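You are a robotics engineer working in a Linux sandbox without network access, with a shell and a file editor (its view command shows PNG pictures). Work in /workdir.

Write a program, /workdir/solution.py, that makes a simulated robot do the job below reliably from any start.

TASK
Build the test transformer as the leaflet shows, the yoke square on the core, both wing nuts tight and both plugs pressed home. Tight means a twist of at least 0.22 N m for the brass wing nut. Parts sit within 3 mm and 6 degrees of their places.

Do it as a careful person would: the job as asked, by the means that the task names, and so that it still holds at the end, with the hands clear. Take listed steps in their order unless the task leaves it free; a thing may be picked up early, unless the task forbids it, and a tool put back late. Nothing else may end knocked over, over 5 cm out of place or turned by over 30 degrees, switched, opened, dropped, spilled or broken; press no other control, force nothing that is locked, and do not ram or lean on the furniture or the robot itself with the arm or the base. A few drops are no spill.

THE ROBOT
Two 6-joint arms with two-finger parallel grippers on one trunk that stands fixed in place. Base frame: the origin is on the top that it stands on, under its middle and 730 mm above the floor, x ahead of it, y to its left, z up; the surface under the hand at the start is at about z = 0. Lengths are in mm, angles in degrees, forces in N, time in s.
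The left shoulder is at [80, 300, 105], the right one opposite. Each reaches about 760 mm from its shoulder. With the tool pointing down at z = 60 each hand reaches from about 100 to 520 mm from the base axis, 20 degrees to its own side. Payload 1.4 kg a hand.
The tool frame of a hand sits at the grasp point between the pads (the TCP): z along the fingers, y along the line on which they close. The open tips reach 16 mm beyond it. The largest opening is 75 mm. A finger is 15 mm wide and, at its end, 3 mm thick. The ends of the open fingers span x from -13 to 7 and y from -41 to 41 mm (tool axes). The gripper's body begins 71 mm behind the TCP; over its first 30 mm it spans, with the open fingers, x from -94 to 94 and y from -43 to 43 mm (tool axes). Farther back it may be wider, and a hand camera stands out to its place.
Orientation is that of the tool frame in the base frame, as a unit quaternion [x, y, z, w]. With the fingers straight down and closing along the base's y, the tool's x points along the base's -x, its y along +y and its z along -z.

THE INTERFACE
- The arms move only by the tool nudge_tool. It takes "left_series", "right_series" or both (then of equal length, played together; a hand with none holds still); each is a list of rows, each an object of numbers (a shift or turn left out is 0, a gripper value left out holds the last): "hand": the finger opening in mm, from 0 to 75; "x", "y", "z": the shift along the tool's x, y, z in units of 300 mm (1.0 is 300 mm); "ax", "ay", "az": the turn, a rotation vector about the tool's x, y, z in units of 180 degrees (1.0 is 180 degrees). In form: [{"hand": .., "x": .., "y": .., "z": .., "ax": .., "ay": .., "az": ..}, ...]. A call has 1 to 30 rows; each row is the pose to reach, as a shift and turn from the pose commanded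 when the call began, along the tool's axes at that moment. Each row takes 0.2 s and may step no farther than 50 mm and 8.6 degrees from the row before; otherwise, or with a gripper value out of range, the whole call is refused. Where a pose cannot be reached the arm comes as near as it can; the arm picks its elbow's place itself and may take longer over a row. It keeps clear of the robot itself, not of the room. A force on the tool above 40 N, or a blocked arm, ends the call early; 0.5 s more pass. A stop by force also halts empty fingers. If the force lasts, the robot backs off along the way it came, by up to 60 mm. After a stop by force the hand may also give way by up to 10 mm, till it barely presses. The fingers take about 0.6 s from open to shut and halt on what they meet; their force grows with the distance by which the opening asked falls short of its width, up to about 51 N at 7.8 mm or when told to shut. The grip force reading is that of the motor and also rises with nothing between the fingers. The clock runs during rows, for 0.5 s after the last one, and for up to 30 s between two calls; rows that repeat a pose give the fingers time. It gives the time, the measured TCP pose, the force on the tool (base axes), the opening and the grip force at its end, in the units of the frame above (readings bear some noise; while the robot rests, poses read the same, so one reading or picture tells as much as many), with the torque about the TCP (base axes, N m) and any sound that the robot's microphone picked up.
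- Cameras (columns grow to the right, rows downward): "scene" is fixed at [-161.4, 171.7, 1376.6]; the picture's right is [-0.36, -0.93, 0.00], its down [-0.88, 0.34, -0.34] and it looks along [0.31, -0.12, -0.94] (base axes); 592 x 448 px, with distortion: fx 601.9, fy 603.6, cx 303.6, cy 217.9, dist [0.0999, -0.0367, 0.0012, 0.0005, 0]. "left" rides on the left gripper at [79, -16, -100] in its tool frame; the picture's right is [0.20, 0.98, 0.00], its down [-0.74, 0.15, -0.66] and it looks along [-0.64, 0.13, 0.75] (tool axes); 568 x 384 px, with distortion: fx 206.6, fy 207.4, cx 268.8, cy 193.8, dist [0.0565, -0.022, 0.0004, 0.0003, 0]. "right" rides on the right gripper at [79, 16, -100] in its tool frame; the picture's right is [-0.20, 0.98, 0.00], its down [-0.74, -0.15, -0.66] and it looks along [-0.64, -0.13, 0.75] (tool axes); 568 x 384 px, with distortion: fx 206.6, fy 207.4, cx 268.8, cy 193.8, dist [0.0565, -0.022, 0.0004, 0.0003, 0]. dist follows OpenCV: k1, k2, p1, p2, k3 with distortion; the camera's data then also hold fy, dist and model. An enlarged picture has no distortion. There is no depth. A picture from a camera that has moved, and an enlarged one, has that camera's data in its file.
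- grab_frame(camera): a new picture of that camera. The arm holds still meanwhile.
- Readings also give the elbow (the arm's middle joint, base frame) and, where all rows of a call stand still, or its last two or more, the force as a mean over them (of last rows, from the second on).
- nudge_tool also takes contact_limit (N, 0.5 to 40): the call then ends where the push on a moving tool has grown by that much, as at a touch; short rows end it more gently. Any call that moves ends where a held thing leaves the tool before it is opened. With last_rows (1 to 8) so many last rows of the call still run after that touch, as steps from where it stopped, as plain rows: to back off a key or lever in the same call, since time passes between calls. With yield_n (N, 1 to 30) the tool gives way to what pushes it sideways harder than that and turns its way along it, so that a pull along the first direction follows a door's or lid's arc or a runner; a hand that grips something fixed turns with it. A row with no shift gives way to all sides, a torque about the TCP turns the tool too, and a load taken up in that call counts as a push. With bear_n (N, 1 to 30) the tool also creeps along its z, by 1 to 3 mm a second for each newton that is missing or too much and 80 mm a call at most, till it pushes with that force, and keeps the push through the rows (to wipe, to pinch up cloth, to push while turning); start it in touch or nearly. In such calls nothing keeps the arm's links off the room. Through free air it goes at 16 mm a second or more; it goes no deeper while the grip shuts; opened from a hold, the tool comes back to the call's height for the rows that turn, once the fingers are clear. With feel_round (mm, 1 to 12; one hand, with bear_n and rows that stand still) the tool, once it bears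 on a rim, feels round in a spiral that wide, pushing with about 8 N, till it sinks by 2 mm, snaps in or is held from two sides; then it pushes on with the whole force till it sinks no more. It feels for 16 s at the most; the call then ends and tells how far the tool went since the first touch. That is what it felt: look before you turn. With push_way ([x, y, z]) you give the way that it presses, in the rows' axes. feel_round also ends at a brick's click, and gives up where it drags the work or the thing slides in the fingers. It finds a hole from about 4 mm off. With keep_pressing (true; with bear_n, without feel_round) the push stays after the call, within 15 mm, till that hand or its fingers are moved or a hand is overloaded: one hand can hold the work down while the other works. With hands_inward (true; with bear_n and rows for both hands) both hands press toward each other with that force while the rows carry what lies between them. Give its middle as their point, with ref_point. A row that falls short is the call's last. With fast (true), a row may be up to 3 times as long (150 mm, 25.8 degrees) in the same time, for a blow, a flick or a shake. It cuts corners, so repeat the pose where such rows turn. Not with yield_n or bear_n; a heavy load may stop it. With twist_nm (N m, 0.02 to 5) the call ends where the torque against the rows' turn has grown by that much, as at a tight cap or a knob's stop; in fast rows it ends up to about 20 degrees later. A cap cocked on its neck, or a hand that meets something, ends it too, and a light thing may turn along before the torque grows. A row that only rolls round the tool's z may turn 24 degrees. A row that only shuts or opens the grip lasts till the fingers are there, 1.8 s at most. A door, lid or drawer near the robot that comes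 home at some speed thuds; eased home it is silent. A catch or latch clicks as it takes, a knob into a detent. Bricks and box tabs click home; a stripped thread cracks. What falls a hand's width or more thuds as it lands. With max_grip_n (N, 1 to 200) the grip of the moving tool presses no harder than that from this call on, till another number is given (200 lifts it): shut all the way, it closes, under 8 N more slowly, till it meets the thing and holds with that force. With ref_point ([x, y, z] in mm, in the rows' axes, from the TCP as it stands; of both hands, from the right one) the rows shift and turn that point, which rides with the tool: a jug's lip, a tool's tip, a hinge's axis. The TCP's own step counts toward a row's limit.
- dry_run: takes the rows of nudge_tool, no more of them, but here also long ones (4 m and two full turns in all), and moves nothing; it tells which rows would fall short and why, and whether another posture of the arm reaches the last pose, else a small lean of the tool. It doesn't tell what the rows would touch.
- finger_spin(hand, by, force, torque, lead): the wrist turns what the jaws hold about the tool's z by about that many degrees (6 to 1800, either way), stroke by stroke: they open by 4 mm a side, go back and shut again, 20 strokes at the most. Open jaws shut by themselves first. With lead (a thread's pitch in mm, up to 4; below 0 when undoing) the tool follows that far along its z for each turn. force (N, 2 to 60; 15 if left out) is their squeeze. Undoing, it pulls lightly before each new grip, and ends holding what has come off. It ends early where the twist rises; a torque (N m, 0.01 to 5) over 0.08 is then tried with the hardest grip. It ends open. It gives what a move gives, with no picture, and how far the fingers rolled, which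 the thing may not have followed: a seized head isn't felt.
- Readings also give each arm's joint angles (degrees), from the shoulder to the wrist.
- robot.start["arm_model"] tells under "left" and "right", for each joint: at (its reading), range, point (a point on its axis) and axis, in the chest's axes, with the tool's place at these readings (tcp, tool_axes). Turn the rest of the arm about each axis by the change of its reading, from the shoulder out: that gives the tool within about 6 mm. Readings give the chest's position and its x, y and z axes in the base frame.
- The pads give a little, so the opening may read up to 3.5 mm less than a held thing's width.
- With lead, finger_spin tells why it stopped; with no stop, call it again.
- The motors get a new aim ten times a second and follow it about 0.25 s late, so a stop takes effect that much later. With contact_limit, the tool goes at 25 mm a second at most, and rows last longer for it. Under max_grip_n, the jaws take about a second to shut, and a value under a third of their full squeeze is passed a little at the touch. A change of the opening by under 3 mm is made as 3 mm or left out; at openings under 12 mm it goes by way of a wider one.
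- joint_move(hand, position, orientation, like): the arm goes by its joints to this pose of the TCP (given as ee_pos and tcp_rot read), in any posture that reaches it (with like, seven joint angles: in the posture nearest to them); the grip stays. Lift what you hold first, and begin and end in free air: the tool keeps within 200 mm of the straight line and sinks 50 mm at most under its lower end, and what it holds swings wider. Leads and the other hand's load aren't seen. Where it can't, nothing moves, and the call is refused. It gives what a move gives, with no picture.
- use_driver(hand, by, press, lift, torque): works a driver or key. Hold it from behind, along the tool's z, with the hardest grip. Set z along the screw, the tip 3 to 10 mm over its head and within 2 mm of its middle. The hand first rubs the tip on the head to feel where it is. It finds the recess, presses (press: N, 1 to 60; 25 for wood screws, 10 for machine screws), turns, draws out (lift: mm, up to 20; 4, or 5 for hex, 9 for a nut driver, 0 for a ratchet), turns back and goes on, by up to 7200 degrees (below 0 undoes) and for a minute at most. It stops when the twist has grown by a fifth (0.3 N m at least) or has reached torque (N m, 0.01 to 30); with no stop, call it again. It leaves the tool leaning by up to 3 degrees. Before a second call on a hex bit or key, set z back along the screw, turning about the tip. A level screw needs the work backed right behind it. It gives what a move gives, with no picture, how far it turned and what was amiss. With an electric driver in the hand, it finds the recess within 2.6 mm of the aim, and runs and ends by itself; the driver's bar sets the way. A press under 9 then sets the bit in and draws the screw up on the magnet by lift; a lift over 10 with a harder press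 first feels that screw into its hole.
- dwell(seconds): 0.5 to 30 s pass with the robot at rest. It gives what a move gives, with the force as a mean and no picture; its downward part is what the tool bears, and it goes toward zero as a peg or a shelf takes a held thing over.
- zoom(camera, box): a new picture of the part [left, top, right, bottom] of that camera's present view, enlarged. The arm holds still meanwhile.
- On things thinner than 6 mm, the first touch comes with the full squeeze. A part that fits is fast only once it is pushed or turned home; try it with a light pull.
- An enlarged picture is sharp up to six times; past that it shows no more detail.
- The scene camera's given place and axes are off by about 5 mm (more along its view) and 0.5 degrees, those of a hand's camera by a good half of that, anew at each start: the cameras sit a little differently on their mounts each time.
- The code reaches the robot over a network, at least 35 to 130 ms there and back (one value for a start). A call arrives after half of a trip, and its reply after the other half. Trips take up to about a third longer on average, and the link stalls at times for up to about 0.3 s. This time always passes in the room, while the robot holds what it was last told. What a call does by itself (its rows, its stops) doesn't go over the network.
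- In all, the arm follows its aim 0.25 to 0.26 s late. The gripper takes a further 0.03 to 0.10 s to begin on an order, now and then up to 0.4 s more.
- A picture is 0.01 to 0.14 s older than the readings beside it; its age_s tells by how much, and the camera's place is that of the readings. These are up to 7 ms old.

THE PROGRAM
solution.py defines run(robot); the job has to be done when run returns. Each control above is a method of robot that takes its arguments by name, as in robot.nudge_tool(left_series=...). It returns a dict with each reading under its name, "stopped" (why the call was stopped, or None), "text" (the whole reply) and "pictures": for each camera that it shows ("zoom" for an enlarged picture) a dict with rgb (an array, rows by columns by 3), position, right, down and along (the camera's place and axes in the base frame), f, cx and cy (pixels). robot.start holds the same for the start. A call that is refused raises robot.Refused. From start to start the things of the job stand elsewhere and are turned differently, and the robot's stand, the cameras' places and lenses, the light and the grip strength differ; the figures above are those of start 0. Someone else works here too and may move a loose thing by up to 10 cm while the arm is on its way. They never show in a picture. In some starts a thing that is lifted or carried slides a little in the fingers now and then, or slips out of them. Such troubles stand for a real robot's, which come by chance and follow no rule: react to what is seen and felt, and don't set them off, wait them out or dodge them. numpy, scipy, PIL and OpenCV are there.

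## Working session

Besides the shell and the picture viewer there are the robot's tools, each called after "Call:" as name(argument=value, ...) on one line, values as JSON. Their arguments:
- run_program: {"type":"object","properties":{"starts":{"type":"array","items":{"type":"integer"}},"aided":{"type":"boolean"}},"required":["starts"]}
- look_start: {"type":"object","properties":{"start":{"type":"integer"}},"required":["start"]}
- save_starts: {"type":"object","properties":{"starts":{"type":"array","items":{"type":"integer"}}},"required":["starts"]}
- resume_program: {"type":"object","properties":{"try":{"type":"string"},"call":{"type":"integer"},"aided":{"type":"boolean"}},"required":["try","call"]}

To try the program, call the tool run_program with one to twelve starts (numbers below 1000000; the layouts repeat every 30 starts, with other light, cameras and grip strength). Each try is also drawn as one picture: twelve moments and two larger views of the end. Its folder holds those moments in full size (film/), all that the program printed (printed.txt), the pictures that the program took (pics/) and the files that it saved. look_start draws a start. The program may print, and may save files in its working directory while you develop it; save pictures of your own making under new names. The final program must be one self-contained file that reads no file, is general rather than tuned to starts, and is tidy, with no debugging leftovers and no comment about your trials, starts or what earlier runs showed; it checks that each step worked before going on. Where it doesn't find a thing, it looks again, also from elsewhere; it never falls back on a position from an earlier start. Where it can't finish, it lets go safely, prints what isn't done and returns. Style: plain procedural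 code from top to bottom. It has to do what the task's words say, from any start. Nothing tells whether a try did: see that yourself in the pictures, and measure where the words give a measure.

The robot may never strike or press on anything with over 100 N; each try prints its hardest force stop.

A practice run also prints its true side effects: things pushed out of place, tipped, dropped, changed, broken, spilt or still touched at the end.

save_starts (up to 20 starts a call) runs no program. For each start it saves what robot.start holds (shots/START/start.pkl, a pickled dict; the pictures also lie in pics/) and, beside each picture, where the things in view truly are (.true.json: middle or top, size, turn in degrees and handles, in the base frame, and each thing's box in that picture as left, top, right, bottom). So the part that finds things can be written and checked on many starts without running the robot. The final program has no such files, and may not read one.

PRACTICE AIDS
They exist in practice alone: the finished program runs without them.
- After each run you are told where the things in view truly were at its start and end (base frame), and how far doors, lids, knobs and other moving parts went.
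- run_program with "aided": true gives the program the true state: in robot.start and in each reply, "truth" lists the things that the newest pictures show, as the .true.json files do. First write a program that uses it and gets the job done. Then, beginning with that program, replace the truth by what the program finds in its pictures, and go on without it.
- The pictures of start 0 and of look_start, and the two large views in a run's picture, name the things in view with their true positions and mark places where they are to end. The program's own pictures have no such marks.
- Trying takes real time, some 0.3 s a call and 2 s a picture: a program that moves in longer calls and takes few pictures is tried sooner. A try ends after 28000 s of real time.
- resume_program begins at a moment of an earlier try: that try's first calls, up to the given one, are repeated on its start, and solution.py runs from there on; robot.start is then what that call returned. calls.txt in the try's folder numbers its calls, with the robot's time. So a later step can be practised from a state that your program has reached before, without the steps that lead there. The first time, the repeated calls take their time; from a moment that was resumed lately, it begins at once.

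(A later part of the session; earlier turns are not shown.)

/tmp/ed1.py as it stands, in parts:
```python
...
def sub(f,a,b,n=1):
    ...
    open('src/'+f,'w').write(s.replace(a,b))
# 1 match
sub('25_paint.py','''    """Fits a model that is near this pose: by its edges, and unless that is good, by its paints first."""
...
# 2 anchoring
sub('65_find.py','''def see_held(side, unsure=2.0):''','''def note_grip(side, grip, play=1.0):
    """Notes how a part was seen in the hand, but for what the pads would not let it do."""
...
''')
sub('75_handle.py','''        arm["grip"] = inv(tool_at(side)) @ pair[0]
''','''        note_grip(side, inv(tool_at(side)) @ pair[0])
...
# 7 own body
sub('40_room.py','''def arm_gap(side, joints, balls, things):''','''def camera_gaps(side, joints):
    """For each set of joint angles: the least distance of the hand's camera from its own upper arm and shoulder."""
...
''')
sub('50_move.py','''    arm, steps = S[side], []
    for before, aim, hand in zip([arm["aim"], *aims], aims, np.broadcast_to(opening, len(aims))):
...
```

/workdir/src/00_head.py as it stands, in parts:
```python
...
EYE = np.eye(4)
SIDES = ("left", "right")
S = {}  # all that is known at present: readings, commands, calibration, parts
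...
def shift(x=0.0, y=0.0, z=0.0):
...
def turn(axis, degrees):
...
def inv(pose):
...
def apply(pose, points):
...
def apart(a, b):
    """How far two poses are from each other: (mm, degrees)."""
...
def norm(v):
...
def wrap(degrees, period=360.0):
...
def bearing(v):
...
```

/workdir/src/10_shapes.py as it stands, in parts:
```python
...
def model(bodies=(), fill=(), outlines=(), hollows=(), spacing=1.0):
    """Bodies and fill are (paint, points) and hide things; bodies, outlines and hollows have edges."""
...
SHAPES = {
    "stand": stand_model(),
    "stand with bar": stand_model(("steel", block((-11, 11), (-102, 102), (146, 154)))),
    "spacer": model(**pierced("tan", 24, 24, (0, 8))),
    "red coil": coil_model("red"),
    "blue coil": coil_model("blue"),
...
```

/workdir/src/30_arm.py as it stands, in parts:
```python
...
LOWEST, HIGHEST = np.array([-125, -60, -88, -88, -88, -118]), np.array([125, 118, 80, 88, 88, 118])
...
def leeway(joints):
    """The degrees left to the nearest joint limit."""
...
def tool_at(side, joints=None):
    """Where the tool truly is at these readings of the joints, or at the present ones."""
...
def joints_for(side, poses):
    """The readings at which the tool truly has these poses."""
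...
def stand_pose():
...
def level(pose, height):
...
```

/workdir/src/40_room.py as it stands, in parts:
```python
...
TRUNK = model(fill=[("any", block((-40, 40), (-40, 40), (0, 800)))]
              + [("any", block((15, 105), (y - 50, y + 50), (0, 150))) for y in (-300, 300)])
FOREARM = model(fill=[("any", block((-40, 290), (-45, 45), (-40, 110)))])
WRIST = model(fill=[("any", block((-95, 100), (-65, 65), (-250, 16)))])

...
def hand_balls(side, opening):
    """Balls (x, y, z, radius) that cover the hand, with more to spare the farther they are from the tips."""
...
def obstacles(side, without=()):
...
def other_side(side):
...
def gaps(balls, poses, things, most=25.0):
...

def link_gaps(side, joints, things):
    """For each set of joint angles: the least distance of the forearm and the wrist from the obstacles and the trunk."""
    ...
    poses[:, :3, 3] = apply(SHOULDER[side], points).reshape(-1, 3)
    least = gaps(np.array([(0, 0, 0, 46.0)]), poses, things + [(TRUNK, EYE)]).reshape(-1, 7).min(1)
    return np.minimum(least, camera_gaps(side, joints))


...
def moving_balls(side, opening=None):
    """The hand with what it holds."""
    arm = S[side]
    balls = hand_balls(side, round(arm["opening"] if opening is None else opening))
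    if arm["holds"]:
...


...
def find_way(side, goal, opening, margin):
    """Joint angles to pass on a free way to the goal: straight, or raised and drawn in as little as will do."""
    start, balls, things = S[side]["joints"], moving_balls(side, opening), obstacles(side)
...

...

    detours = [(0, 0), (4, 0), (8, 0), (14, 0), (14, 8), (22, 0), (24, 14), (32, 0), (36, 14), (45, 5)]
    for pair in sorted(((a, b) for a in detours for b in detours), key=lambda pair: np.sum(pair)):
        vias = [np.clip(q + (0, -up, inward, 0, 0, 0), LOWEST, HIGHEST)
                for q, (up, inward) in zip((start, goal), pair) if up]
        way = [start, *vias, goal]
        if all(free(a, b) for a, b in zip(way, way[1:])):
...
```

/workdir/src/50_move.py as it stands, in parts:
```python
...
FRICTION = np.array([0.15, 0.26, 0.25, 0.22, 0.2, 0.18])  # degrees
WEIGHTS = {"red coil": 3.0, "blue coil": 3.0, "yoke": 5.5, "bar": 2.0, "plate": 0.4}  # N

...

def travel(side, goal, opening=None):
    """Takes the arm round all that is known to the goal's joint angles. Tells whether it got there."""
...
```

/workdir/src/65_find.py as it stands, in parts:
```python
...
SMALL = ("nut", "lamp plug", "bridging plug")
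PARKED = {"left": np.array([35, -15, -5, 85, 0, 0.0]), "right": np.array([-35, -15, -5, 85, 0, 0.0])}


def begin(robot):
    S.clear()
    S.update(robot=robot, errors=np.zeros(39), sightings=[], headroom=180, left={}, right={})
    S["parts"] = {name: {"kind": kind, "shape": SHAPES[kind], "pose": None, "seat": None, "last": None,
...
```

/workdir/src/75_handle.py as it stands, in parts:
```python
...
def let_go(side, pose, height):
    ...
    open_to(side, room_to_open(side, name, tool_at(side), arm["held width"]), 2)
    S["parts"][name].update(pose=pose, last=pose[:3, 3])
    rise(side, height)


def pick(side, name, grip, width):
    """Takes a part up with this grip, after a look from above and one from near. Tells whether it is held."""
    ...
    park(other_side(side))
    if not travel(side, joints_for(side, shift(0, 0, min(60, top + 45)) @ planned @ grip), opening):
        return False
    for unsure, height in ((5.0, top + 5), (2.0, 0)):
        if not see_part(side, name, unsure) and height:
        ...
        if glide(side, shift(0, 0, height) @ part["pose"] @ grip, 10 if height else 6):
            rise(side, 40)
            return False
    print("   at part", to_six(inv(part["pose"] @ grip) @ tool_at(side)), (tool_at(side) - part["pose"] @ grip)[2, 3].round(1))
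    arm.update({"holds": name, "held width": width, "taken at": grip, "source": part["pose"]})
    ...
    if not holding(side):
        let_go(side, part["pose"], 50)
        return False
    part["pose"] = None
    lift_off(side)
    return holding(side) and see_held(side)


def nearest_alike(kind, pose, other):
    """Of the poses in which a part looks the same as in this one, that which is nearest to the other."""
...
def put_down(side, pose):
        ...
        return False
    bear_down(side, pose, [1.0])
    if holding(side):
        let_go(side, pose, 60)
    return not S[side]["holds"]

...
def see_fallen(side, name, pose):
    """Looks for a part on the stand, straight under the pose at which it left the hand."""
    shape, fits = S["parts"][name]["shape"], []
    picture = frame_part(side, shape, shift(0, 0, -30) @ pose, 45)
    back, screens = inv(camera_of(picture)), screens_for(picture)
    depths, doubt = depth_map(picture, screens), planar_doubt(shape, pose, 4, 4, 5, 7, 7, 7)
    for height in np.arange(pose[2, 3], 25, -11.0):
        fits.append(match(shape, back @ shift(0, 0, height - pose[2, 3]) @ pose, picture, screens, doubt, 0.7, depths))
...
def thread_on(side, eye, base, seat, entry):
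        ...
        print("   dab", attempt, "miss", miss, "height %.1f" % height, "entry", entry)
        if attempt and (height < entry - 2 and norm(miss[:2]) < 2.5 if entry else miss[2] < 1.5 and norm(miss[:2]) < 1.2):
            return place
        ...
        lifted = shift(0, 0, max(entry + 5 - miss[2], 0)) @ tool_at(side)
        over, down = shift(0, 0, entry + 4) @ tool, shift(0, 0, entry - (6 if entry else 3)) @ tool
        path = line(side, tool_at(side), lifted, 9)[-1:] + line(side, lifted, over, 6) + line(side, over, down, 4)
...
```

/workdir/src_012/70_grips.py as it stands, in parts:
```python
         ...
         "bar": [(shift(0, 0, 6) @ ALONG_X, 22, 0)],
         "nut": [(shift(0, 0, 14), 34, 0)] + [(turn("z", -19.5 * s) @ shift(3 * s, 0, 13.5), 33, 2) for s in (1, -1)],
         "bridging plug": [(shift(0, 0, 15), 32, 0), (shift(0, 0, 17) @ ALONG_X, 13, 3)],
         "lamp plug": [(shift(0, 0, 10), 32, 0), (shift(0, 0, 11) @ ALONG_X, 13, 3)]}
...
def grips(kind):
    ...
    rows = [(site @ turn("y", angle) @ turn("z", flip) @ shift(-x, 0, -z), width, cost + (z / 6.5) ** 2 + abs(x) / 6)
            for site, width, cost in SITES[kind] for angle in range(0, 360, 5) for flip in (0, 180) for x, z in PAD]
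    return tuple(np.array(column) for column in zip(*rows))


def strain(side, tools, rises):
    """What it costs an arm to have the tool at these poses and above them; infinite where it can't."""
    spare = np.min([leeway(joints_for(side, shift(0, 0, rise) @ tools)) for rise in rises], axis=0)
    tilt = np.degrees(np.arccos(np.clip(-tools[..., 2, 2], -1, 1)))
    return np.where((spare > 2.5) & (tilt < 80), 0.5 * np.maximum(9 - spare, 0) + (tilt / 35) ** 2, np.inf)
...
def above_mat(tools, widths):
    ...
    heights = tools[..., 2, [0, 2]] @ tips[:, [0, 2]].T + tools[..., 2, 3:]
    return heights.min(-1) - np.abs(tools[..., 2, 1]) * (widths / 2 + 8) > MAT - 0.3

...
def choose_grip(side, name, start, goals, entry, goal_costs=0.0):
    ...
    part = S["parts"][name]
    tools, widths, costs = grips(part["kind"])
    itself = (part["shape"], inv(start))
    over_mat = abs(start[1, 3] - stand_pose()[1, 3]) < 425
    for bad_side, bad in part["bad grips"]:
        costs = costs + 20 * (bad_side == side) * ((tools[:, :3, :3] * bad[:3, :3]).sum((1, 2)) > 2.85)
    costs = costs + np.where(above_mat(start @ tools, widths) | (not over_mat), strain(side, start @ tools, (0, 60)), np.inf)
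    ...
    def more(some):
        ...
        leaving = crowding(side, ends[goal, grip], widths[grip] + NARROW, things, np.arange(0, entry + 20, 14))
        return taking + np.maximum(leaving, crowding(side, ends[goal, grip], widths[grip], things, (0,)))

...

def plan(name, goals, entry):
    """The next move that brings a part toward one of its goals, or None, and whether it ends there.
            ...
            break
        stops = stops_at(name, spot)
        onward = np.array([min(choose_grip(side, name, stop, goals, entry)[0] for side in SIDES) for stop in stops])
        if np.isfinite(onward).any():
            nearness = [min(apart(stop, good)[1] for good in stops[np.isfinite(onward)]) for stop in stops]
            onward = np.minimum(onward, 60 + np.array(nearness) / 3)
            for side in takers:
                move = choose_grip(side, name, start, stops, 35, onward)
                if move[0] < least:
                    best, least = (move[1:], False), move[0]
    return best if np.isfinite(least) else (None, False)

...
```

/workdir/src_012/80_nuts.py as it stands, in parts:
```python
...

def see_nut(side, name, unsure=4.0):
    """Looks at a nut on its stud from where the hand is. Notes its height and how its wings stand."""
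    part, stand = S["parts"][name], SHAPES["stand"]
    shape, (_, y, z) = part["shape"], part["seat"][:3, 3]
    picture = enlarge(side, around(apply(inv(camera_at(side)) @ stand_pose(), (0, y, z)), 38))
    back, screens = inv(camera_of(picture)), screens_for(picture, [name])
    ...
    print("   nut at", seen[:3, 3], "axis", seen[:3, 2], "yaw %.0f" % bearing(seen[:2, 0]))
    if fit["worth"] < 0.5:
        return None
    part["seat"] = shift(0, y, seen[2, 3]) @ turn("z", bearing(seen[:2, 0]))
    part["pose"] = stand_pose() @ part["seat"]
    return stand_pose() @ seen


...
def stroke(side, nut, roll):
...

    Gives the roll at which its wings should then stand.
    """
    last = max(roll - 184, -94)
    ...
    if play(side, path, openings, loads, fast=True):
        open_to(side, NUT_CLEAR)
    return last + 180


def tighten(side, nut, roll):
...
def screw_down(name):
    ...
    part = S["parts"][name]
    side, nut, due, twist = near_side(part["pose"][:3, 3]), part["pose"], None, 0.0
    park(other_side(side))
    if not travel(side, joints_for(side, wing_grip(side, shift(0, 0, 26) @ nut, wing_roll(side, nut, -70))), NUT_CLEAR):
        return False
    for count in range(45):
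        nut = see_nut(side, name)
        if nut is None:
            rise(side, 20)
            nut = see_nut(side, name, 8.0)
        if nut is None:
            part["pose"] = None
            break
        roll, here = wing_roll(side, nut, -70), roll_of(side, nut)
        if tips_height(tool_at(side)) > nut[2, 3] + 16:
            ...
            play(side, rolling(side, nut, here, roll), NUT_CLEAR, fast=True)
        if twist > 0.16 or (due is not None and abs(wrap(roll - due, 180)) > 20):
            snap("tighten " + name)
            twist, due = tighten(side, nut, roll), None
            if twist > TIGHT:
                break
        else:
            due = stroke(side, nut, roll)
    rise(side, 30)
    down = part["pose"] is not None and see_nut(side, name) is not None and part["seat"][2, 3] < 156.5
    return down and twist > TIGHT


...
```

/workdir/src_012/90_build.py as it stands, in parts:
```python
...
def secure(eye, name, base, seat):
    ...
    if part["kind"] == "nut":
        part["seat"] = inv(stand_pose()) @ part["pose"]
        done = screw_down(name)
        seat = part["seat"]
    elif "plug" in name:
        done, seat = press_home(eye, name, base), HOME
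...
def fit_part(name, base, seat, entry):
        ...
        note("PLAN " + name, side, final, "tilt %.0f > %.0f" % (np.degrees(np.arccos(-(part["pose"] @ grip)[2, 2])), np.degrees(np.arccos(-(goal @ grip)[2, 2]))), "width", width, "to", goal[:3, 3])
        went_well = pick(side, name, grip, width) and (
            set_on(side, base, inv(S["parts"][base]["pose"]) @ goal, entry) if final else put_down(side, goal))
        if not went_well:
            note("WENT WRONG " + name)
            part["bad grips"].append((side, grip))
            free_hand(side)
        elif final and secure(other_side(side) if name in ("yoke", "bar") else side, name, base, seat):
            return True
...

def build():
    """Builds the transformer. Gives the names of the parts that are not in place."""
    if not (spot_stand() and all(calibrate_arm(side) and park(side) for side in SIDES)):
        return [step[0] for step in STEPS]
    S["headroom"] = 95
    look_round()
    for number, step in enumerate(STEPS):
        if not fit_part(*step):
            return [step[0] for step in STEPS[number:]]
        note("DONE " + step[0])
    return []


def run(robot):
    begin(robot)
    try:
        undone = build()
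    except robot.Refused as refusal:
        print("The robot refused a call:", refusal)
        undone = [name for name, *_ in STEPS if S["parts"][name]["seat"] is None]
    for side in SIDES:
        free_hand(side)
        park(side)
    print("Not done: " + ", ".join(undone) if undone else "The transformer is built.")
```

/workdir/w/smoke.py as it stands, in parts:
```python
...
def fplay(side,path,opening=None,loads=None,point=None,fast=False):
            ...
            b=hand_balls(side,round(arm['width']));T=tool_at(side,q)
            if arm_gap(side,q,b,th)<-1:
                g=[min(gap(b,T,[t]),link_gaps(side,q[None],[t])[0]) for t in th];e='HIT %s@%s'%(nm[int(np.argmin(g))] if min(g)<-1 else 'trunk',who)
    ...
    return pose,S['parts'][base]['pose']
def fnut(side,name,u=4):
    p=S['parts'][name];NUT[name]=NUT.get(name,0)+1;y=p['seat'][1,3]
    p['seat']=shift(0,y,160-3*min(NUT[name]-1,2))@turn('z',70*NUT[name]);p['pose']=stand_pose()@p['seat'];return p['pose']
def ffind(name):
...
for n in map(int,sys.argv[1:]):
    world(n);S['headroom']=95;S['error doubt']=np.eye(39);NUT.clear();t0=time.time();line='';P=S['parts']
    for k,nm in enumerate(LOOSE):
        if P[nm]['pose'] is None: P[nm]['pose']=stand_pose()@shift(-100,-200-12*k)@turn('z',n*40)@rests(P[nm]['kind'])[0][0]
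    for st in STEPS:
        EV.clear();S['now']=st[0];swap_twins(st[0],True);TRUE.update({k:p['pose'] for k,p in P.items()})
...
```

```bash
cd /workdir; cat > /tmp/ed2.py <<'E'
exec(open('/tmp/ed1.py').read().split('# 1 match')[0])
# lying nuts
sub('70_grips.py','''         "nut": [(shift(0, 0, 14), 34, 0)] + [(turn("z", -19.5 * s) @ shift(3 * s, 0, 13.5), 33, 2) for s in (1, -1)],
''','''         "nut": [(shift(0, 0, 14), 34, 0)],
         "lying nut": [(shift(x, 0, 5.5) @ ALONG_Z, 11, 0) for x in (-4.6, 4.6)],
''')
sub('70_grips.py','''            for site, width, cost in SITES[kind] for angle in range(0, 360, 5) for flip in (0, 180) for x, z in PAD]
    return tuple(np.array(column) for column in zip(*rows))
''','''            for site, width, cost in SITES[kind] for angle in range(0, 360, 5) for flip in (0, 180)
            for x, z in ([(0.5, 12.5)] if kind == "lying nut" else PAD)]
    return tuple(np.array(column) for column in zip(*rows))


def lying_nut(name, pose):
    return S["parts"][name]["kind"] == "nut" and pose[2, 2] < 0.7
''')
sub('70_grips.py','''    tools, widths, costs = grips(part["kind"])
''','''    tools, widths, costs = grips("lying nut" if lying_nut(name, start) else part["kind"])
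''')
sub('70_grips.py','''    for bad_side, bad in part["bad grips"]:
        costs = costs + 20 * (bad_side == side) *''','''    for bad_side, bad, penalty in part["bad grips"]:
        costs = costs + penalty * (bad_side == side) *''')
sub('70_grips.py','''def plan(name, goals, entry):''','''def stages_at(name, spot, goals, entry):
    """The poses in which a part may be left here on its way to the goals, and what going on from them costs.

    A lying nut is left on the rim of its hub, from where it tips upright.
    """
    part = S["parts"][name]
    if lying_nut(name, part["pose"]):
        leans = np.array([30, -30, 35, -35] * 24)
        stops = [shift(*spot) @ turn("z", k // 4 * 15) @ resting(part["shape"], turn("y", lean)) for k, lean in enumerate(leans)]
        return np.array(stops), np.abs(leans) - 30.0
    stops = stops_at(name, spot)
    onward = np.array([min(choose_grip(side, name, stop, goals, entry)[0] for side in SIDES) for stop in stops])
    good = stops[np.isfinite(onward)]
    nearness = [min((apart(stop, other)[1] for other in good), default=np.inf) for stop in stops]
    return stops, np.minimum(onward, 60 + np.array(nearness) / 3)


def plan(name, goals, entry):''')
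sub('70_grips.py','''        stops = stops_at(name, spot)
        onward = np.array([min(choose_grip(side, name, stop, goals, entry)[0] for side in SIDES) for stop in stops])
        if np.isfinite(onward).any():
            nearness = [min(apart(stop, good)[1] for good in stops[np.isfinite(onward)]) for stop in stops]
            onward = np.minimum(onward, 60 + np.array(nearness) / 3)
            for side in takers:
                move = choose_grip(side, name, start, stops, 35, onward)
                if move[0] < least:
                    best, least = (move[1:], False), move[0]
''','''        stops, onward = stages_at(name, spot, goals, entry)
        for side in takers if np.isfinite(onward).any() else []:
            move = choose_grip(side, name, start, stops, 35, onward)
            if move[0] < least:
                best, least = (move[1:], False), move[0]
''')
sub('75_handle.py','''    S["parts"][name].update(pose=pose, last=pose[:3, 3])
    rise(side, height)
''','''    S["parts"][name].update(pose=pose, last=pose[:3, 3])
    if abs(tool_at(side)[2, 1]) > 0.7:
        glide(side, tool_at(side) @ shift(0, 0, -16), 5)
    rise(side, height)
''')
sub('75_handle.py','''    bear_down(side, pose, [1.0])
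    if holding(side):
        let_go(side, pose, 60)
''','''    bear_down(side, shift(0, 0, -2) @ pose, [1.0])
    if holding(side):
        let_go(side, level(pose, MAT) if pose[2, 2] > 0.7 and "nut" in S[side]["holds"] else pose, 60)
''')
# pick: which failures speak against the grip
sub('75_handle.py','''    if not travel(side, joints_for(side, shift(0, 0, min(60, top + 45)) @ planned @ grip), opening):
        return False
''','''    if not travel(side, joints_for(side, shift(0, 0, min(60, top + 45)) @ planned @ grip), opening):
        return blame(side, name, grip, 20)
''')
sub('75_handle.py','''            rise(side, 40)
            return False
    print("   at part"''','''            rise(side, 40)
            return blame(side, name, grip, 20)
    print("   at part"''')
sub('75_handle.py','''        let_go(side, part["pose"], 50)
        return False
    part["pose"] = None
    lift_off(side)
    return holding(side) and see_held(side)
''','''        let_go(side, part["pose"], 50)
        if not see_part(side, name, 8.0):
            part["pose"] = None
        return blame(side, name, grip, 5)
    part["pose"] = None
    lift_off(side)
    return holding(side) and see_held(side) or blame(side, name, grip, 5)
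''')
sub('75_handle.py','''def pick(side''','''def blame(side, name, grip, penalty):
    """Makes a grip that has failed dearer from now on."""
    S["parts"][name]["bad grips"].append((side, grip, penalty))
    return False


def pick(side''')
sub('75_handle.py','''    shape, fits = S["parts"][name]["shape"], []
    picture = frame_part(side, shape, shift(0, 0, -30) @ pose, 45)
''','''    shape, fits = S["parts"][name]["shape"], []
    if "nut" in name and see_nut(side, name, shift(0, 0, 162 - pose[2, 3]) @ pose, 8.0) is not None:
        return
    picture = frame_part(side, shape, shift(0, 0, -30) @ pose, 45)
''')
sub('75_handle.py','height < entry - 2 and','height < entry - 3.5 and')
sub('75_handle.py','entry - (6 if entry else 3)','entry - (8 if entry else 3)')
# nuts
sub('80_nuts.py','''def see_nut(side, name, unsure=4.0):
    """Looks at a nut on its stud from where the hand is. Notes its height and how its wings stand."""
    part, stand = S["parts"][name], SHAPES["stand"]
    shape, (_, y, z) = part["shape"], part["seat"][:3, 3]
''','''def see_nut(side, name, near, unsure=4.0):
    """Looks for a nut on the stud near this pose. Notes its height and how its wings stand, and gives its pose."""
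    part, (_, y, z) = S["parts"][name], apply(inv(stand_pose()), near[:3, 3])
    shape, y = part["shape"], 90 * np.sign(y)
''')
sub('80_nuts.py','''    if fit["worth"] < 0.5:
        return None
    part["seat"] = shift(0, y, seen[2, 3]) @ turn("z", bearing(seen[:2, 0]))
    part["pose"] = stand_pose() @ part["seat"]
    return stand_pose() @ seen
''','''    part["pose"] = stand_pose() @ shift(0, y, seen[2, 3]) @ turn("z", bearing(seen[:2, 0])) if fit["worth"] > 0.5 else None
    return None if part["pose"] is None else stand_pose() @ seen
''')
sub('80_nuts.py','''    Gives the roll at which its wings should then stand.
''','''    Gives the roll at which its wings should then stand, or None if the grip is known to have slipped.
''')
sub('80_nuts.py','''        open_to(side, NUT_CLEAR)
    return last + 180
''','''        open_to(side, NUT_CLEAR)
        return None
    return last + 180
''')
sub('80_nuts.py','''    side, nut, due, twist = near_side(part["pose"][:3, 3]), part["pose"], None, 0.0
''','''    side, nut, due, twist, bears = near_side(part["pose"][:3, 3]), part["pose"], None, 0.0, False
''')
sub('80_nuts.py','''    for count in range(45):
        nut = see_nut(side, name)
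        if nut is None:
            rise(side, 20)
            nut = see_nut(side, name, 8.0)
        if nut is None:
            part["pose"] = None
            break
''','''    for count in range(32):
        before, nut = nut, see_nut(side, name, nut)
        if nut is None:
            rise(side, 20)
            nut = see_nut(side, name, before, 8.0)
        if nut is None:
            break
''')
sub('80_nuts.py','''        if twist > 0.16 or (due is not None and abs(wrap(roll - due, 180)) > 20):
            snap("tighten " + name)
            twist, due = tighten(side, nut, roll), None
            if twist > TIGHT:
                break
        else:
            due = stroke(side, nut, roll)
    rise(side, 30)
    down = part["pose"] is not None and see_nut(side, name) is not None and part["seat"][2, 3] < 156.5
    return down and twist > TIGHT
''','''        overdue = count % 8 == 7 and nut[2, 3] < 154.5
        if bears or overdue or (due is not None and abs(wrap(roll - due, 180)) > 25):
            snap("tighten " + name)
            twist, due = tighten(side, nut, roll), None
            bears = twist > 0.16
            if twist > TIGHT:
                break
        else:
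            due = stroke(side, nut, roll)
            bears = due is None
    rise(side, 30)
    nut = None if nut is None else see_nut(side, name, nut)
    return nut is not None and nut[2, 3] < 156.5 and twist > TIGHT
''')
sub('90_build.py','''        part["seat"] = inv(stand_pose()) @ part["pose"]
        done = screw_down(name)
        seat = part["seat"]
''','''        done = screw_down(name)
        seat = inv(stand_pose()) @ part["pose"] if done else None
''')
sub('90_build.py','''        went_well = pick(side, name, grip, width) and (
            set_on(side, base, inv(S["parts"][base]["pose"]) @ goal, entry) if final else put_down(side, goal))
        if not went_well:
            note("WENT WRONG " + name)
            part["bad grips"].append((side, grip))
            free_hand(side)
''','''        turned_seat = inv(S["parts"][base]["pose"]) @ goal
        if not pick(side, name, grip, width):
            note("WENT WRONG pick " + name)
            free_hand(side)
        elif not (set_on(side, base, turned_seat, entry) if final else put_down(side, goal)):
            note("WENT WRONG place " + name)
            blame(side, name, grip, 20 if holding(side) else 5)
            free_hand(side)
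''')
s=open('src/90_build.py').read();s=s[:s.index('def build():')]+'''def build():
    """Builds the transformer step by step, as far as that works."""
    if not (spot_stand() and all(calibrate_arm(side) and park(side) for side in SIDES)):
        return
    S["headroom"] = 95
    look_round()
    for name, *place in STEPS:
        if not fit_part(name, *place):
            return
        note("DONE " + name)
        S["done"].append(name)
        if name == "bar":
            del S["parts"]["bar"]
            S["parts"]["stand"].update(kind="stand with bar", shape=SHAPES["stand with bar"])


def run(robot):
    begin(robot)
    try:
        build()
    except robot.Refused as refusal:
        print("The robot refused a call:", refusal)
    for side in SIDES:
        with suppress(robot.Refused):
            free_hand(side)
            park(side)
    undone = [name for name, *_ in STEPS if name not in S["done"]]
    print("Not done: " + ", ".join(undone) if undone else "The transformer is built.")
''';open('src/90_build.py','w').write(s)
sub('65_find.py','headroom=180, left','headroom=180, done=[], left')
E
python3 /tmp/ed2.py; python3 - <<'E'
import pickle
L=pickle.load(open('/workdir/runs/012_start0/log.pkl','rb'))
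print([k for k in L[426]['reply'] if 'joint' in k], L[426]['reply']['right_joint angles'])
E
cd w; python3 - <<'E'
s=open('smoke.py').read()
s=s.replace('''def fnut(side,name,u=4):
    p=S['parts'][name];NUT[name]=NUT.get(name,0)+1;y=p['seat'][1,3]
    p['seat']=shift(0,y,160-3*min(NUT[name]-1,2))@turn('z',70*NUT[name]);p['pose']=stand_pose()@p['seat'];return p['pose']''','''def fnut(side,name,near,u=4):
    p=S['parts'][name];NUT[name]=NUT.get(name,0)+1;y=90*np.sign((inv(stand_pose())@near)[1,3])
    p['pose']=stand_pose()@shift(0,y,160-3*min(NUT[name]-1,2))@turn('z',70*NUT[name]);return p['pose']''')
open('smoke.py','w').write(s)
E
cat t8.py; (timeout 550 python3 smoke.py 1 2 5 > /tmp/s1.txt 2>&1 &); V=-v timeout 550 python3 smoke.py 14 19 4; cat /tmp/s1.txt
```

```text
['left_joint angles', 'right_joint angles', "right joints allow a turn about the tool's z of"] [-24.4, -27.2, 0.0, 137.2, 51.2, 68.7, -16.6]
import sys; sys.path.insert(0,'/workdir/w')
import dev
from dev import *
import types,time
KIND={'fibre spacer':'spacer','red coil':'red coil','blue coil':'blue coil','insulating plate':'plate','iron yoke':'yoke','clamp bar':'bar','brass wing nut':'nut','bridging plug':'bridging plug','lamp plug':'lamp plug'}
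def world(n):
    begin(types.SimpleNamespace(start=start_of(n%30)));S['errors'][36:38]=offset(n)+(345,0);S['parts']['stand'].update(seat=EYE,pose=stand_pose());P=S['parts']
    for s in SIDES: S[s]['joints']=S[s]['aim']=PARKED[s]
    P['holder']['pose']=shift(*(offset(n)+(370,-335)),10);P['plate rack']['pose']=shift(*(offset(n)+(280,335)),10);P['bar rack']['pose']=shift(*(offset(n)+(455,270)),10)
    for t in sorted(truth(n),key=lambda t:-t['centre'][1]):
        if t['name'] not in KIND: continue
        kind=KIND[t['name']];name=[k for k in KINDS if KINDS[k]==kind and P[k]['pose'] is None][0];sh=SHAPES[kind]
        R=turn('z',t['yaw']+90)@(turn('y',t['tilt'])@turn('z',19.5*(kind=='nut')*(-1)**(n%2)) if t['tilt']>45 else EYE)
        pose=shift(*t['centre'])@R@shift(*-sh['corners'].mean(0));r=at_rest(kind,pose);P[name]['pose']=pose if r is None else r
def tl(T): return '%+.0f/%.0f'%(np.degrees(np.arccos(-T[2,2]))*np.sign(-T[2,0]),bearing(-T[:2,0]))
if __name__=='__main__':
  for n in map(int,sys.argv[1:]):
    world(n);P=S['parts'];line='';t0=time.time()
    Q=lambda k:[turn('z',a) for a in range(0,360,k)]
    for name,seat,k,entry in[('left spacer',shift(0,42,54),90,66),('right spacer',shift(0,-42,54),90,66),('red coil',shift(0,42,62),360,58),('blue coil',shift(0,-42,62),360,58),('plate',shift(0,0,112),180,8),('yoke',shift(0,0,120),180,0),('bar',shift(0,0,146),180,22),('left nut',shift(0,90,166),30,2),('right nut',shift(0,-90,166),30,2),('bridging plug',shift(-36.1,42,120),180,8),('lamp plug',shift(-36.1,-42,120),180,8)]:
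        goals=np.array([stand_pose()@seat@q for q in Q(k)]);line+=' | '+name.split()[-1 if 'first' in name or 'second' in name else 0][:3]
        for it in range(4*(P[name]['pose'] is not None)):
            m,final=plan(name,goals,entry)
            if m is None: line+=' NONE';break
            side,g,w,goal=m;line+=' %s %s>%s'%(side[0],tl(P[name]['pose']@g),tl(goal@g));P[name]['pose']=goal
            if final: break
        P[name]['pose']=goals[0]
    print(n,'%.0fs'%(time.time()-t0),line,flush=True)
14 41s sim 347  |left spacer: l 15>15 |right spacer: r 15>15 |red coil: l~ 0>0, l 35>35 |blue coil: r 35>35 |plate: l 15>15 |yoke: l 20>20, HIT wrist@thread_on -1, HIT wrist@glide -5 |bar: l 25>25, HIT wrist@thread_on -6, HIT wrist@glide -4 |left nut: HIT wrist@travel -4, PUSH left nut, PUSH left nut, PUSH left nut, PUSH left nut, PUSH left nut, PUSH left nut, PUSH left nut, PUSH left nut, PUSH left nut, PUSH left nut, PUSH left nut FAILED
19 64s sim 92  |left spacer: l 15>15 |right spacer: r 15>15 |red coil: l 35>35 |blue coil: r~ 5>5, r~ 50>40, NOWAY@pick, WENT WRONG pick blue coil, r~ 60>30, NOWAY@carry_to, WENT WRONG place blue coil, NOWAY@carry_to, NOWAY@carry_to, NOWAY@carry_to FAILED
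4 66s sim 352  |left spacer: l 15>15 |right spacer: r 15>15 |red coil: l 35>35 |blue coil: r~ 10>10, r~ 0>0, r 35>35 |plate: l 20>20 |yoke: l 20>20, HIT wrist@glide -3 |bar: l 30>30 |left nut: PUSH left nut, PUSH left nut, HIT holder@glide -2, PUSH left nut, PUSH left nut, PUSH left nut, PUSH left nut, PUSH left nut, PUSH left nut, PUSH left nut, PUSH left nut, PUSH left nut FAILED
1 72s sim 330  |yoke: l 20>20, HIT wrist@glide -3 |left nut: PUSH left nut, PUSH left nut, PUSH left nut, PUSH left nut, PUSH left nut, PUSH left nut, PUSH left nut, PUSH left nut, PUSH left nut, PUSH left nut, PUSH left nut, PUSH left nut FAILED
2 20s sim 312  |yoke: l 20>20, HIT wrist@glide -4 |left nut: PUSH left nut, HIT holder@glide -5, PUSH left nut, PUSH left nut, PUSH left nut, PUSH left nut, PUSH left nut, PUSH left nut, PUSH left nut, PUSH left nut, PUSH left nut, PUSH left nut FAILED
5 18s sim 325  |yoke: l 25>25, HIT wrist@glide -2 |left nut: PUSH left nut, HIT holder@glide -3, PUSH left nut, PUSH left nut, PUSH left nut, PUSH left nut, PUSH left nut, PUSH left nut, PUSH left nut, PUSH left nut, PUSH left nut, PUSH left nut FAILED
```

```bash
cd /workdir/w; cat > v1.py <<'E'
from t8 import *
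world(2);P=S['parts'];name='left nut'
for k in list(P):
    if k in LOOSE and 'nut' not in k and 'plug' not in k: P[k]['pose']=None
start=P[name]['pose'];print(start)
tools,widths,costs=grips('lying nut');print(len(tools))
for side in SIDES:
    ok=above_mat(start@tools,widths);st=strain(side,start@tools,(0,60));k=np.flatnonzero(ok&np.isfinite(st));print(side,ok.sum(),len(k))
    things=things_around(side,name);itself=(P[name]['shape'],inv(start))
    print(crowding(side,start@tools[k],widths[k]+NARROW,things,(0,12,30,60)))
    print(crowding(side,start@tools[k],widths[k]+14,things[:1]+[itself],(0,12)))
    print(choose_grip(side,name,start,None,0)[0])
    spot=free_spots(name,start[:3,3])[0];stops,on=stages_at(name,spot,None,7);print(spot)
    ends=stops[:,None]@tools[k];a=above_mat(ends,widths[k]);s=strain(side,ends,(0,60));print(a.sum(),np.isfinite(s).sum(),(a&np.isfinite(s)).sum())
E
python3 v1.py
```

```text
[[   0.27    0.75    0.6   326.01]
 [   0.2     0.57   -0.8  -212.05]
 [  -0.94    0.33    0.     17.49]
 [   0.      0.      0.      1.  ]]
288
left 41 0
[]
[]
inf
[ 280. -160.]
0 0 0
right 41 15
[0.45 0.27 0.04 0.   0.   0.   0.   0.   0.   0.   0.   0.   0.   0.    inf]
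[ inf  inf  inf  inf 4.34 3.8  3.87 3.47 3.87 3.8  3.23 2.74 2.64 2.37  inf]
7.724690332259085
[ 280. -160.]
0 124 0
```

```bash
cd /workdir; cat > /tmp/ed3.py <<'E'
exec(open('/tmp/ed1.py').read().split('# 1 match')[0])
sub('70_grips.py','(widths / 2 + 8) > MAT - 0.3','(widths / 2 + 5) > MAT - 0.3')
sub('70_grips.py','''        stops = [shift(*spot) @ turn("z", k // 4 * 15) @ resting(part["shape"], turn("y", lean)) for k, lean in enumerate(leans)]
''','''        stops = [shift(*spot, 2) @ turn("z", k // 4 * 15) @ resting(part["shape"], turn("y", lean))
                 for k, lean in enumerate(leans)]
''')
sub('75_handle.py','shift(0, 0, -2) @ pose, [1.0]','shift(0, 0, -3) @ pose, [1.0]')
E
python3 /tmp/ed3.py; cd w; cat >> v1.py <<'E'
    if len(k):
        m=choose_grip(side,name,start,stops,35,on);print(m[0]);T=m[4]@m[2];print(start@m[2]);print(T,joints_for(side,T))
E
python3 v1.py
```

```text
[[   0.27    0.75    0.6   326.01]
 [   0.2     0.57   -0.8  -212.05]
 [  -0.94    0.33    0.     17.49]
 [   0.      0.      0.      1.  ]]
288
left 41 0
[]
[]
inf
[ 280. -160.]
0 0 0
right 41 15
[0.45 0.27 0.04 0.   0.   0.   0.   0.   0.   0.   0.   0.   0.   0.    inf]
[ inf  inf  inf  inf 4.34 3.8  3.87 3.47 3.87 3.8  3.23 2.74 2.64 2.37  inf]
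7.724690332259085
[ 280. -160.]
720 125 125
15.040685875078234
[[  -0.79   -0.6     0.13  326.84]
 [  -0.59    0.8     0.1  -218.31]
 [  -0.17   -0.     -0.99   34.24]
 [   0.      0.      0.      1.  ]]
[[  -0.4    -0.48    0.78  269.27]
 [  -0.91    0.13   -0.39 -154.37]
 [   0.09   -0.87   -0.49   28.91]
 [   0.      0.      0.      1.  ]] [ 68.75  17.7   40.46  41.05 -60.08   4.87]
```

```bash
cd /workdir/w; cat > v2.py <<'E'
import sys;sys.argv=sys.argv[:1]
exec(open('smoke.py').read())
def ftravel(side,goal,opening=None):
    r=_tr(side,goal,opening)
    if not r:
        b=moving_balls(side,opening);th=obstacles(side)
        print('NOWAY',sys._getframe(1).f_code.co_name,'from',S[side]['joints'],'to',goal,'leeway',leeway(goal))
        for q in (S[side]['joints'],goal): print('  hand',gap(b,tool_at(side,q),th),'links',link_gaps(side,q[None],th),'cam',camera_gaps(side,q[None]),tool_at(side,q)[:3,3])
    return r
G['travel']=ftravel
world(19);S['headroom']=95;S['error doubt']=np.eye(39);P=S['parts']
for st in STEPS[:4]:
    S['now']=st[0];swap_twins(st[0],True);TRUE.update({k:p['pose'] for k,p in P.items()});print(st[0],fit_part(*st),EV);EV.clear()
E
python3 v2.py
```

```text
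left spacer True ['l 15>15']
right spacer True ['r 15>15']
red coil True ['l 35>35']
NOWAY pick from [ -21.12  -19.38   32.01   79.18    4.66 -111.19] to [  2.49 -21.69  39.68  74.98 -49.94  93.87] leeway 13.021961516448513
  hand 25.0 links [25.] cam [182.29] [ 230.   -394.99  115.58]
  hand 25.0 links [25.] cam [108.59] [ 230.   -391.71  117.22]
NOWAY carry_to from [ 25.73   2.61  48.26  76.07 -51.28 -46.06] to [ -2.56 -23.18  38.26  73.44 -29.97  87.04] leeway 14.557203846839258
  hand 25.0 links [25.] cam [70.19] [ 230.   -384.11  112.35]
  hand 25.0 links [25.] cam [124.41] [ 230.   -352.65  101.89]
NOWAY carry_to from [ 25.73   2.61  48.26  76.07 -51.28 -46.06] to [-81.41  -4.58  51.57  75.32  53.73  51.9 ] leeway 12.684941336405387
  hand 25.0 links [25.] cam [70.19] [ 230.   -384.11  112.35]
  hand 25.0 links [25.] cam [111.86] [ 229.23 -385.45  122.35]
NOWAY carry_to from [ 25.73   2.61  48.26  76.07 -51.28 -46.06] to [-81.41  -4.58  51.57  75.32  53.73  51.9 ] leeway 12.684941336405387
  hand 25.0 links [25.] cam [70.19] [ 230.   -384.11  112.35]
  hand 25.0 links [25.] cam [111.86] [ 229.23 -385.45  122.35]
NOWAY carry_to from [ 25.73   2.61  48.26  76.07 -51.28 -46.06] to [-81.41  -4.58  51.57  75.32  53.73  51.9 ] leeway 12.684941336405387
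  hand 25.0 links [25.] cam [70.19] [ 230.   -384.11  112.35]
  hand 25.0 links [25.] cam [111.86] [ 229.23 -385.45  122.35]
blue coil False ['r~ 5>5', 'r~ 50>40', 'WENT WRONG pick blue coil', 'r~ 60>30', 'WENT WRONG place blue coil']
```

```bash
cd /workdir; cat > /tmp/ed4.py <<'E'
exec(open('/tmp/ed1.py').read().split('# 1 match')[0])
sub('40_room.py','''    detours = [(0, 0), (4, 0), (8, 0), (14, 0), (14, 8), (22, 0), (24, 14), (32, 0), (36, 14), (45, 5)]
    for pair in sorted(((a, b) for a in detours for b in detours), key=lambda pair: np.sum(pair)):
        vias = [np.clip(q + (0, -up, inward, 0, 0, 0), LOWEST, HIGHEST)
                for q, (up, inward) in zip((start, goal), pair) if up]
''','''    for pair in sorted(((a, b) for a in DETOURS for b in DETOURS), key=lambda pair: np.abs(pair).sum()):
        vias = [np.clip(q + (0, *detour, 0, 0), LOWEST, HIGHEST) for q, detour in zip((start, goal), pair) if any(detour)]
''')
sub('40_room.py','''WRIST = model(''','''# Changes of the shoulder, the elbow and the wrist that raise the hand.
DETOURS = [(0, 0, 0), (-4, 0, 0), (-8, 0, 0), (-14, 0, 0), (-14, 8, 0), (-22, 0, 0), (-24, 14, 0), (-32, 0, 0), (-36, 14, 0),
           (-45, 5, 0), (0, -12, 12), (0, -25, 25), (-10, -30, 40), (0, -15, 0), (0, -30, 0), (0, -25, -20)]
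WRIST = model(''')
s=open('src/40_room.py').read()
a=s.index('# Changes of the shoulder');b=s.index('WRIST = model(');c=s.index('\n',b)+1
s=s[:a]+s[b:c]+s[a:b]+s[c:];open('src/40_room.py','w').write(s)
sub('40_room.py','straight, or raised and drawn in as little as will do','straight, or by as small a detour as will do')
E
python3 /tmp/ed4.py; cd w; sed -i "s/for st in STEPS:/for st in STEPS:\n        if st[0]=='left nut': del P['bar'];P['stand']['shape']=SHAPES['stand with bar']/" smoke.py; (timeout 560 python3 smoke.py 19 1 2 5 10 13 > /tmp/s1.txt 2>&1 &); V=-v timeout 560 python3 smoke.py 14 4 11 18 21 22; cat /tmp/s1.txt
```

```text
14 38s sim 406  |left spacer: l 15>15 |right spacer: r 15>15 |red coil: l~ 0>0, l 35>35 |blue coil: r 35>35 |plate: l 15>15 |yoke: l 20>20, HIT wrist@thread_on -1, HIT wrist@glide -5 |bar: l 25>25, HIT wrist@thread_on -6, HIT wrist@glide -4 |left nut: r~ 0>62, HIT wrist@travel -4, l 20>20 |right nut: r~ 9>61, HIT room@glide -3, r 20>20 |bridging plug: r 35>55 |lamp plug: r 30>60
4 62s sim 470  |left spacer: l 15>15 |right spacer: r 15>15 |red coil: l 35>35 |blue coil: r~ 10>10, r~ 0>0, r 35>35 |plate: l 20>20 |yoke: l 20>20, HIT wrist@glide -3 |bar: l 30>30 |left nut: r~ 0>62, HIT room@glide -3, r 30>30 |right nut: r~ 29>61, HIT room@glide -3, r 15>15 |bridging plug: r 45>45 |lamp plug: PUSH lamp plug, PUSH lamp plug, r~ 10>10, HIT room@bear_down -1, l 50>40
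11 45s sim 247  |left spacer: l 30>30 |right spacer: r 10>10 |red coil: l 35>35 |blue coil: r~ 5>5, r 35>35 |plate: l 20>20 |yoke: l 25>25, HIT wrist@glide -2 |bar: l 30>30, HIT wrist@glide -1 |left nut: r~ 9>61, HIT room@glide -3, r 25>25 |right nut:  FAILED
18 85s sim 493  |left spacer: l 15>15 |right spacer: r 10>10 |red coil: l~ 5>5, l 30>30 |blue coil: r~ 0>0, r 40>40 |plate: l 20>20 |yoke: l 20>20, HIT wrist@glide -3 |bar: l 25>25 |left nut: l~ 39>62, HIT room@glide -4, r 25>25 |right nut: r~ 24>60, HIT room@glide -3, r 20>20 |bridging plug: PUSH bridging plug, r~ 0>0, r 45>45 |lamp plug: r~ 40>40, r 30>60
21 50s sim 437  |left spacer: l 20>20, HIT red coil@glide -1 |right spacer: r 15>15 |red coil: l~ 0>0, l 35>35 |blue coil: r 35>35 |plate: l 20>20 |yoke: l 25>25, HIT wrist@glide -2 |bar: l 30>30 |left nut: r~ 5>63, HIT room@glide -2, r 25>25 |right nut: r~ 0>62, HIT room@glide -4, r 20>20 |bridging plug: PUSH bridging plug, r 45>45 |lamp plug: r~ 35>35, HIT room@bear_down -2, l 45>45
22 22s sim 427  |left spacer: l 20>20 |right spacer: r 15>15 |red coil: l 30>30 |blue coil: r 35>35 |plate: l 25>25 |yoke: l 30>30, HIT wrist@glide -6 |bar: l 35>35 |left nut: r 25>25 |right nut: r~ 19>60, HIT room@glide -3, r 20>20 |bridging plug: PUSH bridging plug, r~ 0>0, l 50>40 |lamp plug: r~ 0>0, l 50>40
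19 54s sim 457  |blue coil: r~ 5>5, r~ 50>40, l 60>30, HIT wrist@travel -16, HIT wrist@glide -21 |yoke: l 20>20, HIT wrist@glide -3 |bar: l 30>30, HIT wrist@thread_on -9, HIT wrist@glide -2 |left nut: r~ 9>61, HIT wrist@travel -9, HIT room@glide -3, r 30>30 |right nut: r~ 9>61, HIT room@glide -3, r 20>20
1 70s sim 433  |yoke: l 20>20, HIT wrist@glide -3 |left nut: r~ 9>61, HIT right nut@glide -1, r 30>30 |right nut: r~ 14>60, HIT room@glide -3, r 20>20
2 21s sim 407  |yoke: l 20>20, HIT wrist@glide -4 |left nut: r~ 9>61, HIT room@glide -3, r 40>40 |right nut: r~ 29>61, HIT room@glide -3, r 20>20 |lamp plug: r~ 0>0, HIT room@bear_down -2, r 50>40
5 22s sim 410  |yoke: l 25>25, HIT wrist@glide -2 |left nut: r~ 4>61, HIT room@bear_down -1, HIT room@glide -4, r 25>25 |right nut: r~ 4>61, HIT room@bear_down -1, HIT room@glide -4, r 20>20 |lamp plug: r~ 20>20, HIT room@bear_down -1, l 50>40
10 24s sim 412  |yoke: l 15>15, HIT wrist@thread_on -9, HIT wrist@bear_down -9, HIT wrist@glide -8 |bar: l 25>25, HIT wrist@thread_on -1, HIT wrist@glide -2 |left nut: r~ 4>61, HIT room@glide -2, l 20>20 |right nut: r~ 4>61, HIT room@glide -2, r 25>25
13 51s sim 424  |yoke: l 15>15, HIT wrist@glide -1 |right nut: r~ 4>61, HIT room@glide -4, r 20>20 |bridging plug: l 45>45, NOWAY@pick, WENT WRONG pick bridging plug, r~ 0>0, HIT room@bear_down -2, r 50>40
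```

```bash
cd /workdir; cat > /tmp/ed5.py <<'E'
exec(open('/tmp/ed1.py').read().split('# 1 match')[0])
sub('70_grips.py','''        return taking + np.maximum(leaving,''','''        if lying_nut(name, start):
            leaving += crowding(side, ends[goal, grip] @ shift(0, 0, -16), widths[grip] + NARROW, things, (0, 25))
        return taking + np.maximum(leaving,''')
sub('40_room.py','''def link_gaps(side, joints, things):''','''def link_gaps(side, joints, things, most=25.0):''')
sub('40_room.py','''poses, things + [(TRUNK, EYE)]).reshape''','''poses, things + [(TRUNK, EYE)], most).reshape''')
sub('50_move.py','''    arm = S[side]
    way = (find_way''','''    arm, other = S[side], other_side(side)
    if leeway(goal) > 0 and np.abs(S[other]["joints"] - PARKED[other]).max() < 3 and hinders(other, goal):
        travel(other, PARKED[other] * (2.7, 1, 1, 1, 1, 1))
    way = (find_way''')
sub('50_move.py','''def travel(side''','''def hinders(side, joints):
    """Whether an arm is near where the other one would be at these joint angles."""
    other = other_side(side)
    arm = obstacles(other)[1:3]
    hand = gaps(moving_balls(other), tool_at(other, joints)[None], arm, 70)[0]
    return min(hand, link_gaps(other, joints[None], arm, 70)[0] + 20) < 60


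def travel(side''')
sub('65_find.py','''PARKED = {"left": np.array([35, -15, -5, 85, 0, 0.0]), "right": np.array([-35, -15, -5, 85, 0, 0.0])}
''','')
sub('50_move.py','''WEIGHTS =''','''PARKED = {"left": np.array([35, -15, -5, 85, 0, 0.0]), "right": np.array([-35, -15, -5, 85, 0, 0.0])}
WEIGHTS =''')
E
python3 /tmp/ed5.py; python3 - <<'E'
import re
s=open('/workdir/src/50_move.py').read()
s=s.replace('''    other = other_side(side)
    arm = obstacles(other)[1:3]
    hand = gaps(moving_balls(other), tool_at(other, joints)[None], arm, 70)[0]
    return min(hand, link_gaps(other, joints[None], arm, 70)[0] + 20) < 60
''','''    other = other_side(side)
    return gaps(moving_balls(other), tool_at(other, joints)[None], obstacles(other)[1:3], 70)[0] < 60
''');open('/workdir/src/50_move.py','w').write(s)
s=open('/workdir/src/40_room.py').read()
s=s.replace('def link_gaps(side, joints, things, most=25.0):','def link_gaps(side, joints, things):').replace('[(TRUNK, EYE)], most)','[(TRUNK, EYE)])');open('/workdir/src/40_room.py','w').write(s)
s=open('/workdir/w/smoke.py').read()
s=s.replace('''            if arm_gap(side,q,b,th)<-1:''','''            o_=other_side(side);b2=hand_balls(o_,round(S[o_]['width']));d=(norm(apply(T,b[:,:3])[:,None]-apply(tool_at(o_),b2[:,:3]))-b[:,3:]-b2[:,3]).min()
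            if d<10: EV.append('HANDS@%s %.0f'%(who,d))
            if gap(b,T,th[2:3])<0 and link_gaps(side,q[None],th[2:3])[0]>0: del th[2],nm[2]
            if arm_gap(side,q,b,th)<-1 and not(arm_gap(side,q,b,th[1:])>-1 and arm_gap(side,q,b,th)>-4.5 and who in('glide','bear_down')):''')
open('/workdir/w/smoke.py','w').write(s)
E
cd w; cat > v1.py <<'E'
from t8 import *
world(11);P=S['parts'];S['headroom']=95
for k in list(P):
    if k in LOOSE and 'nut' not in k and 'plug' not in k: P[k]['pose']=None
for k,p in P.items():
    if p['pose'] is not None: print(k,p['pose'][:3,3],p['pose'][:3,2])
for name in('left nut','right nut'):
  start=P[name]['pose']
  tools,widths,costs=grips('lying nut')
  for side in SIDES:
    ok=above_mat(start@tools,widths);st=strain(side,start@tools,(0,60));k=np.flatnonzero(ok&np.isfinite(st));print(name,side,ok.sum(),len(k))
    things=things_around(side,name);itself=(P[name]['shape'],inv(start))
    print(crowding(side,start@tools[k],widths[k]+NARROW,things,(0,12,30,60)))
    print(crowding(side,start@tools[k],widths[k]+14,things[:1]+[itself],(0,12)))
    print(choose_grip(side,name,start,None,0)[0],plan_push(side,name)[1])
E
python3 v1.py; ls ../shots/11/pics
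```

```text
stand [ 295. -100.    0.] [0. 0. 1.]
plate rack [230. 235.  10.] [0. 0. 1.]
bar rack [405. 170.  10.] [0. 0. 1.]
holder [ 320. -435.   10.] [0. 0. 1.]
lamp plug [ 308.45 -512.67   16.5 ] [1.   0.07 0.  ]
left nut [ 283.35 -217.06   17.49] [-0.03 -1.    0.  ]
right nut [ 262.79 -450.02   17.49] [0.42 0.91 0.  ]
left nut left 41 1
[inf]
[inf]
inf None
left nut right 41 16
[inf inf inf inf inf inf inf inf inf inf inf inf inf inf inf inf]
[3.47 3.87 3.8  3.23 2.74 2.64 2.37 2.05 2.26 2.92 3.62 4.22 4.29 3.87 4.42  inf]
inf None
right nut left 41 0
[]
[]
inf None
right nut right 41 14
[0.37 0.   0.   0.   0.   0.   0.   0.   0.   0.   0.   0.   0.   0.  ]
[2.37 2.64 2.74 3.23 3.8  3.87 3.47 3.87 3.8  4.34  inf  inf  inf  inf]
7.724690332259 [-36.77  36.77   0.  ]
000_left.json
000_left.png
000_left.true.json
000_right.json
000_right.png
000_right.true.json
000_scene.json
000_scene.png
000_scene.true.json
```

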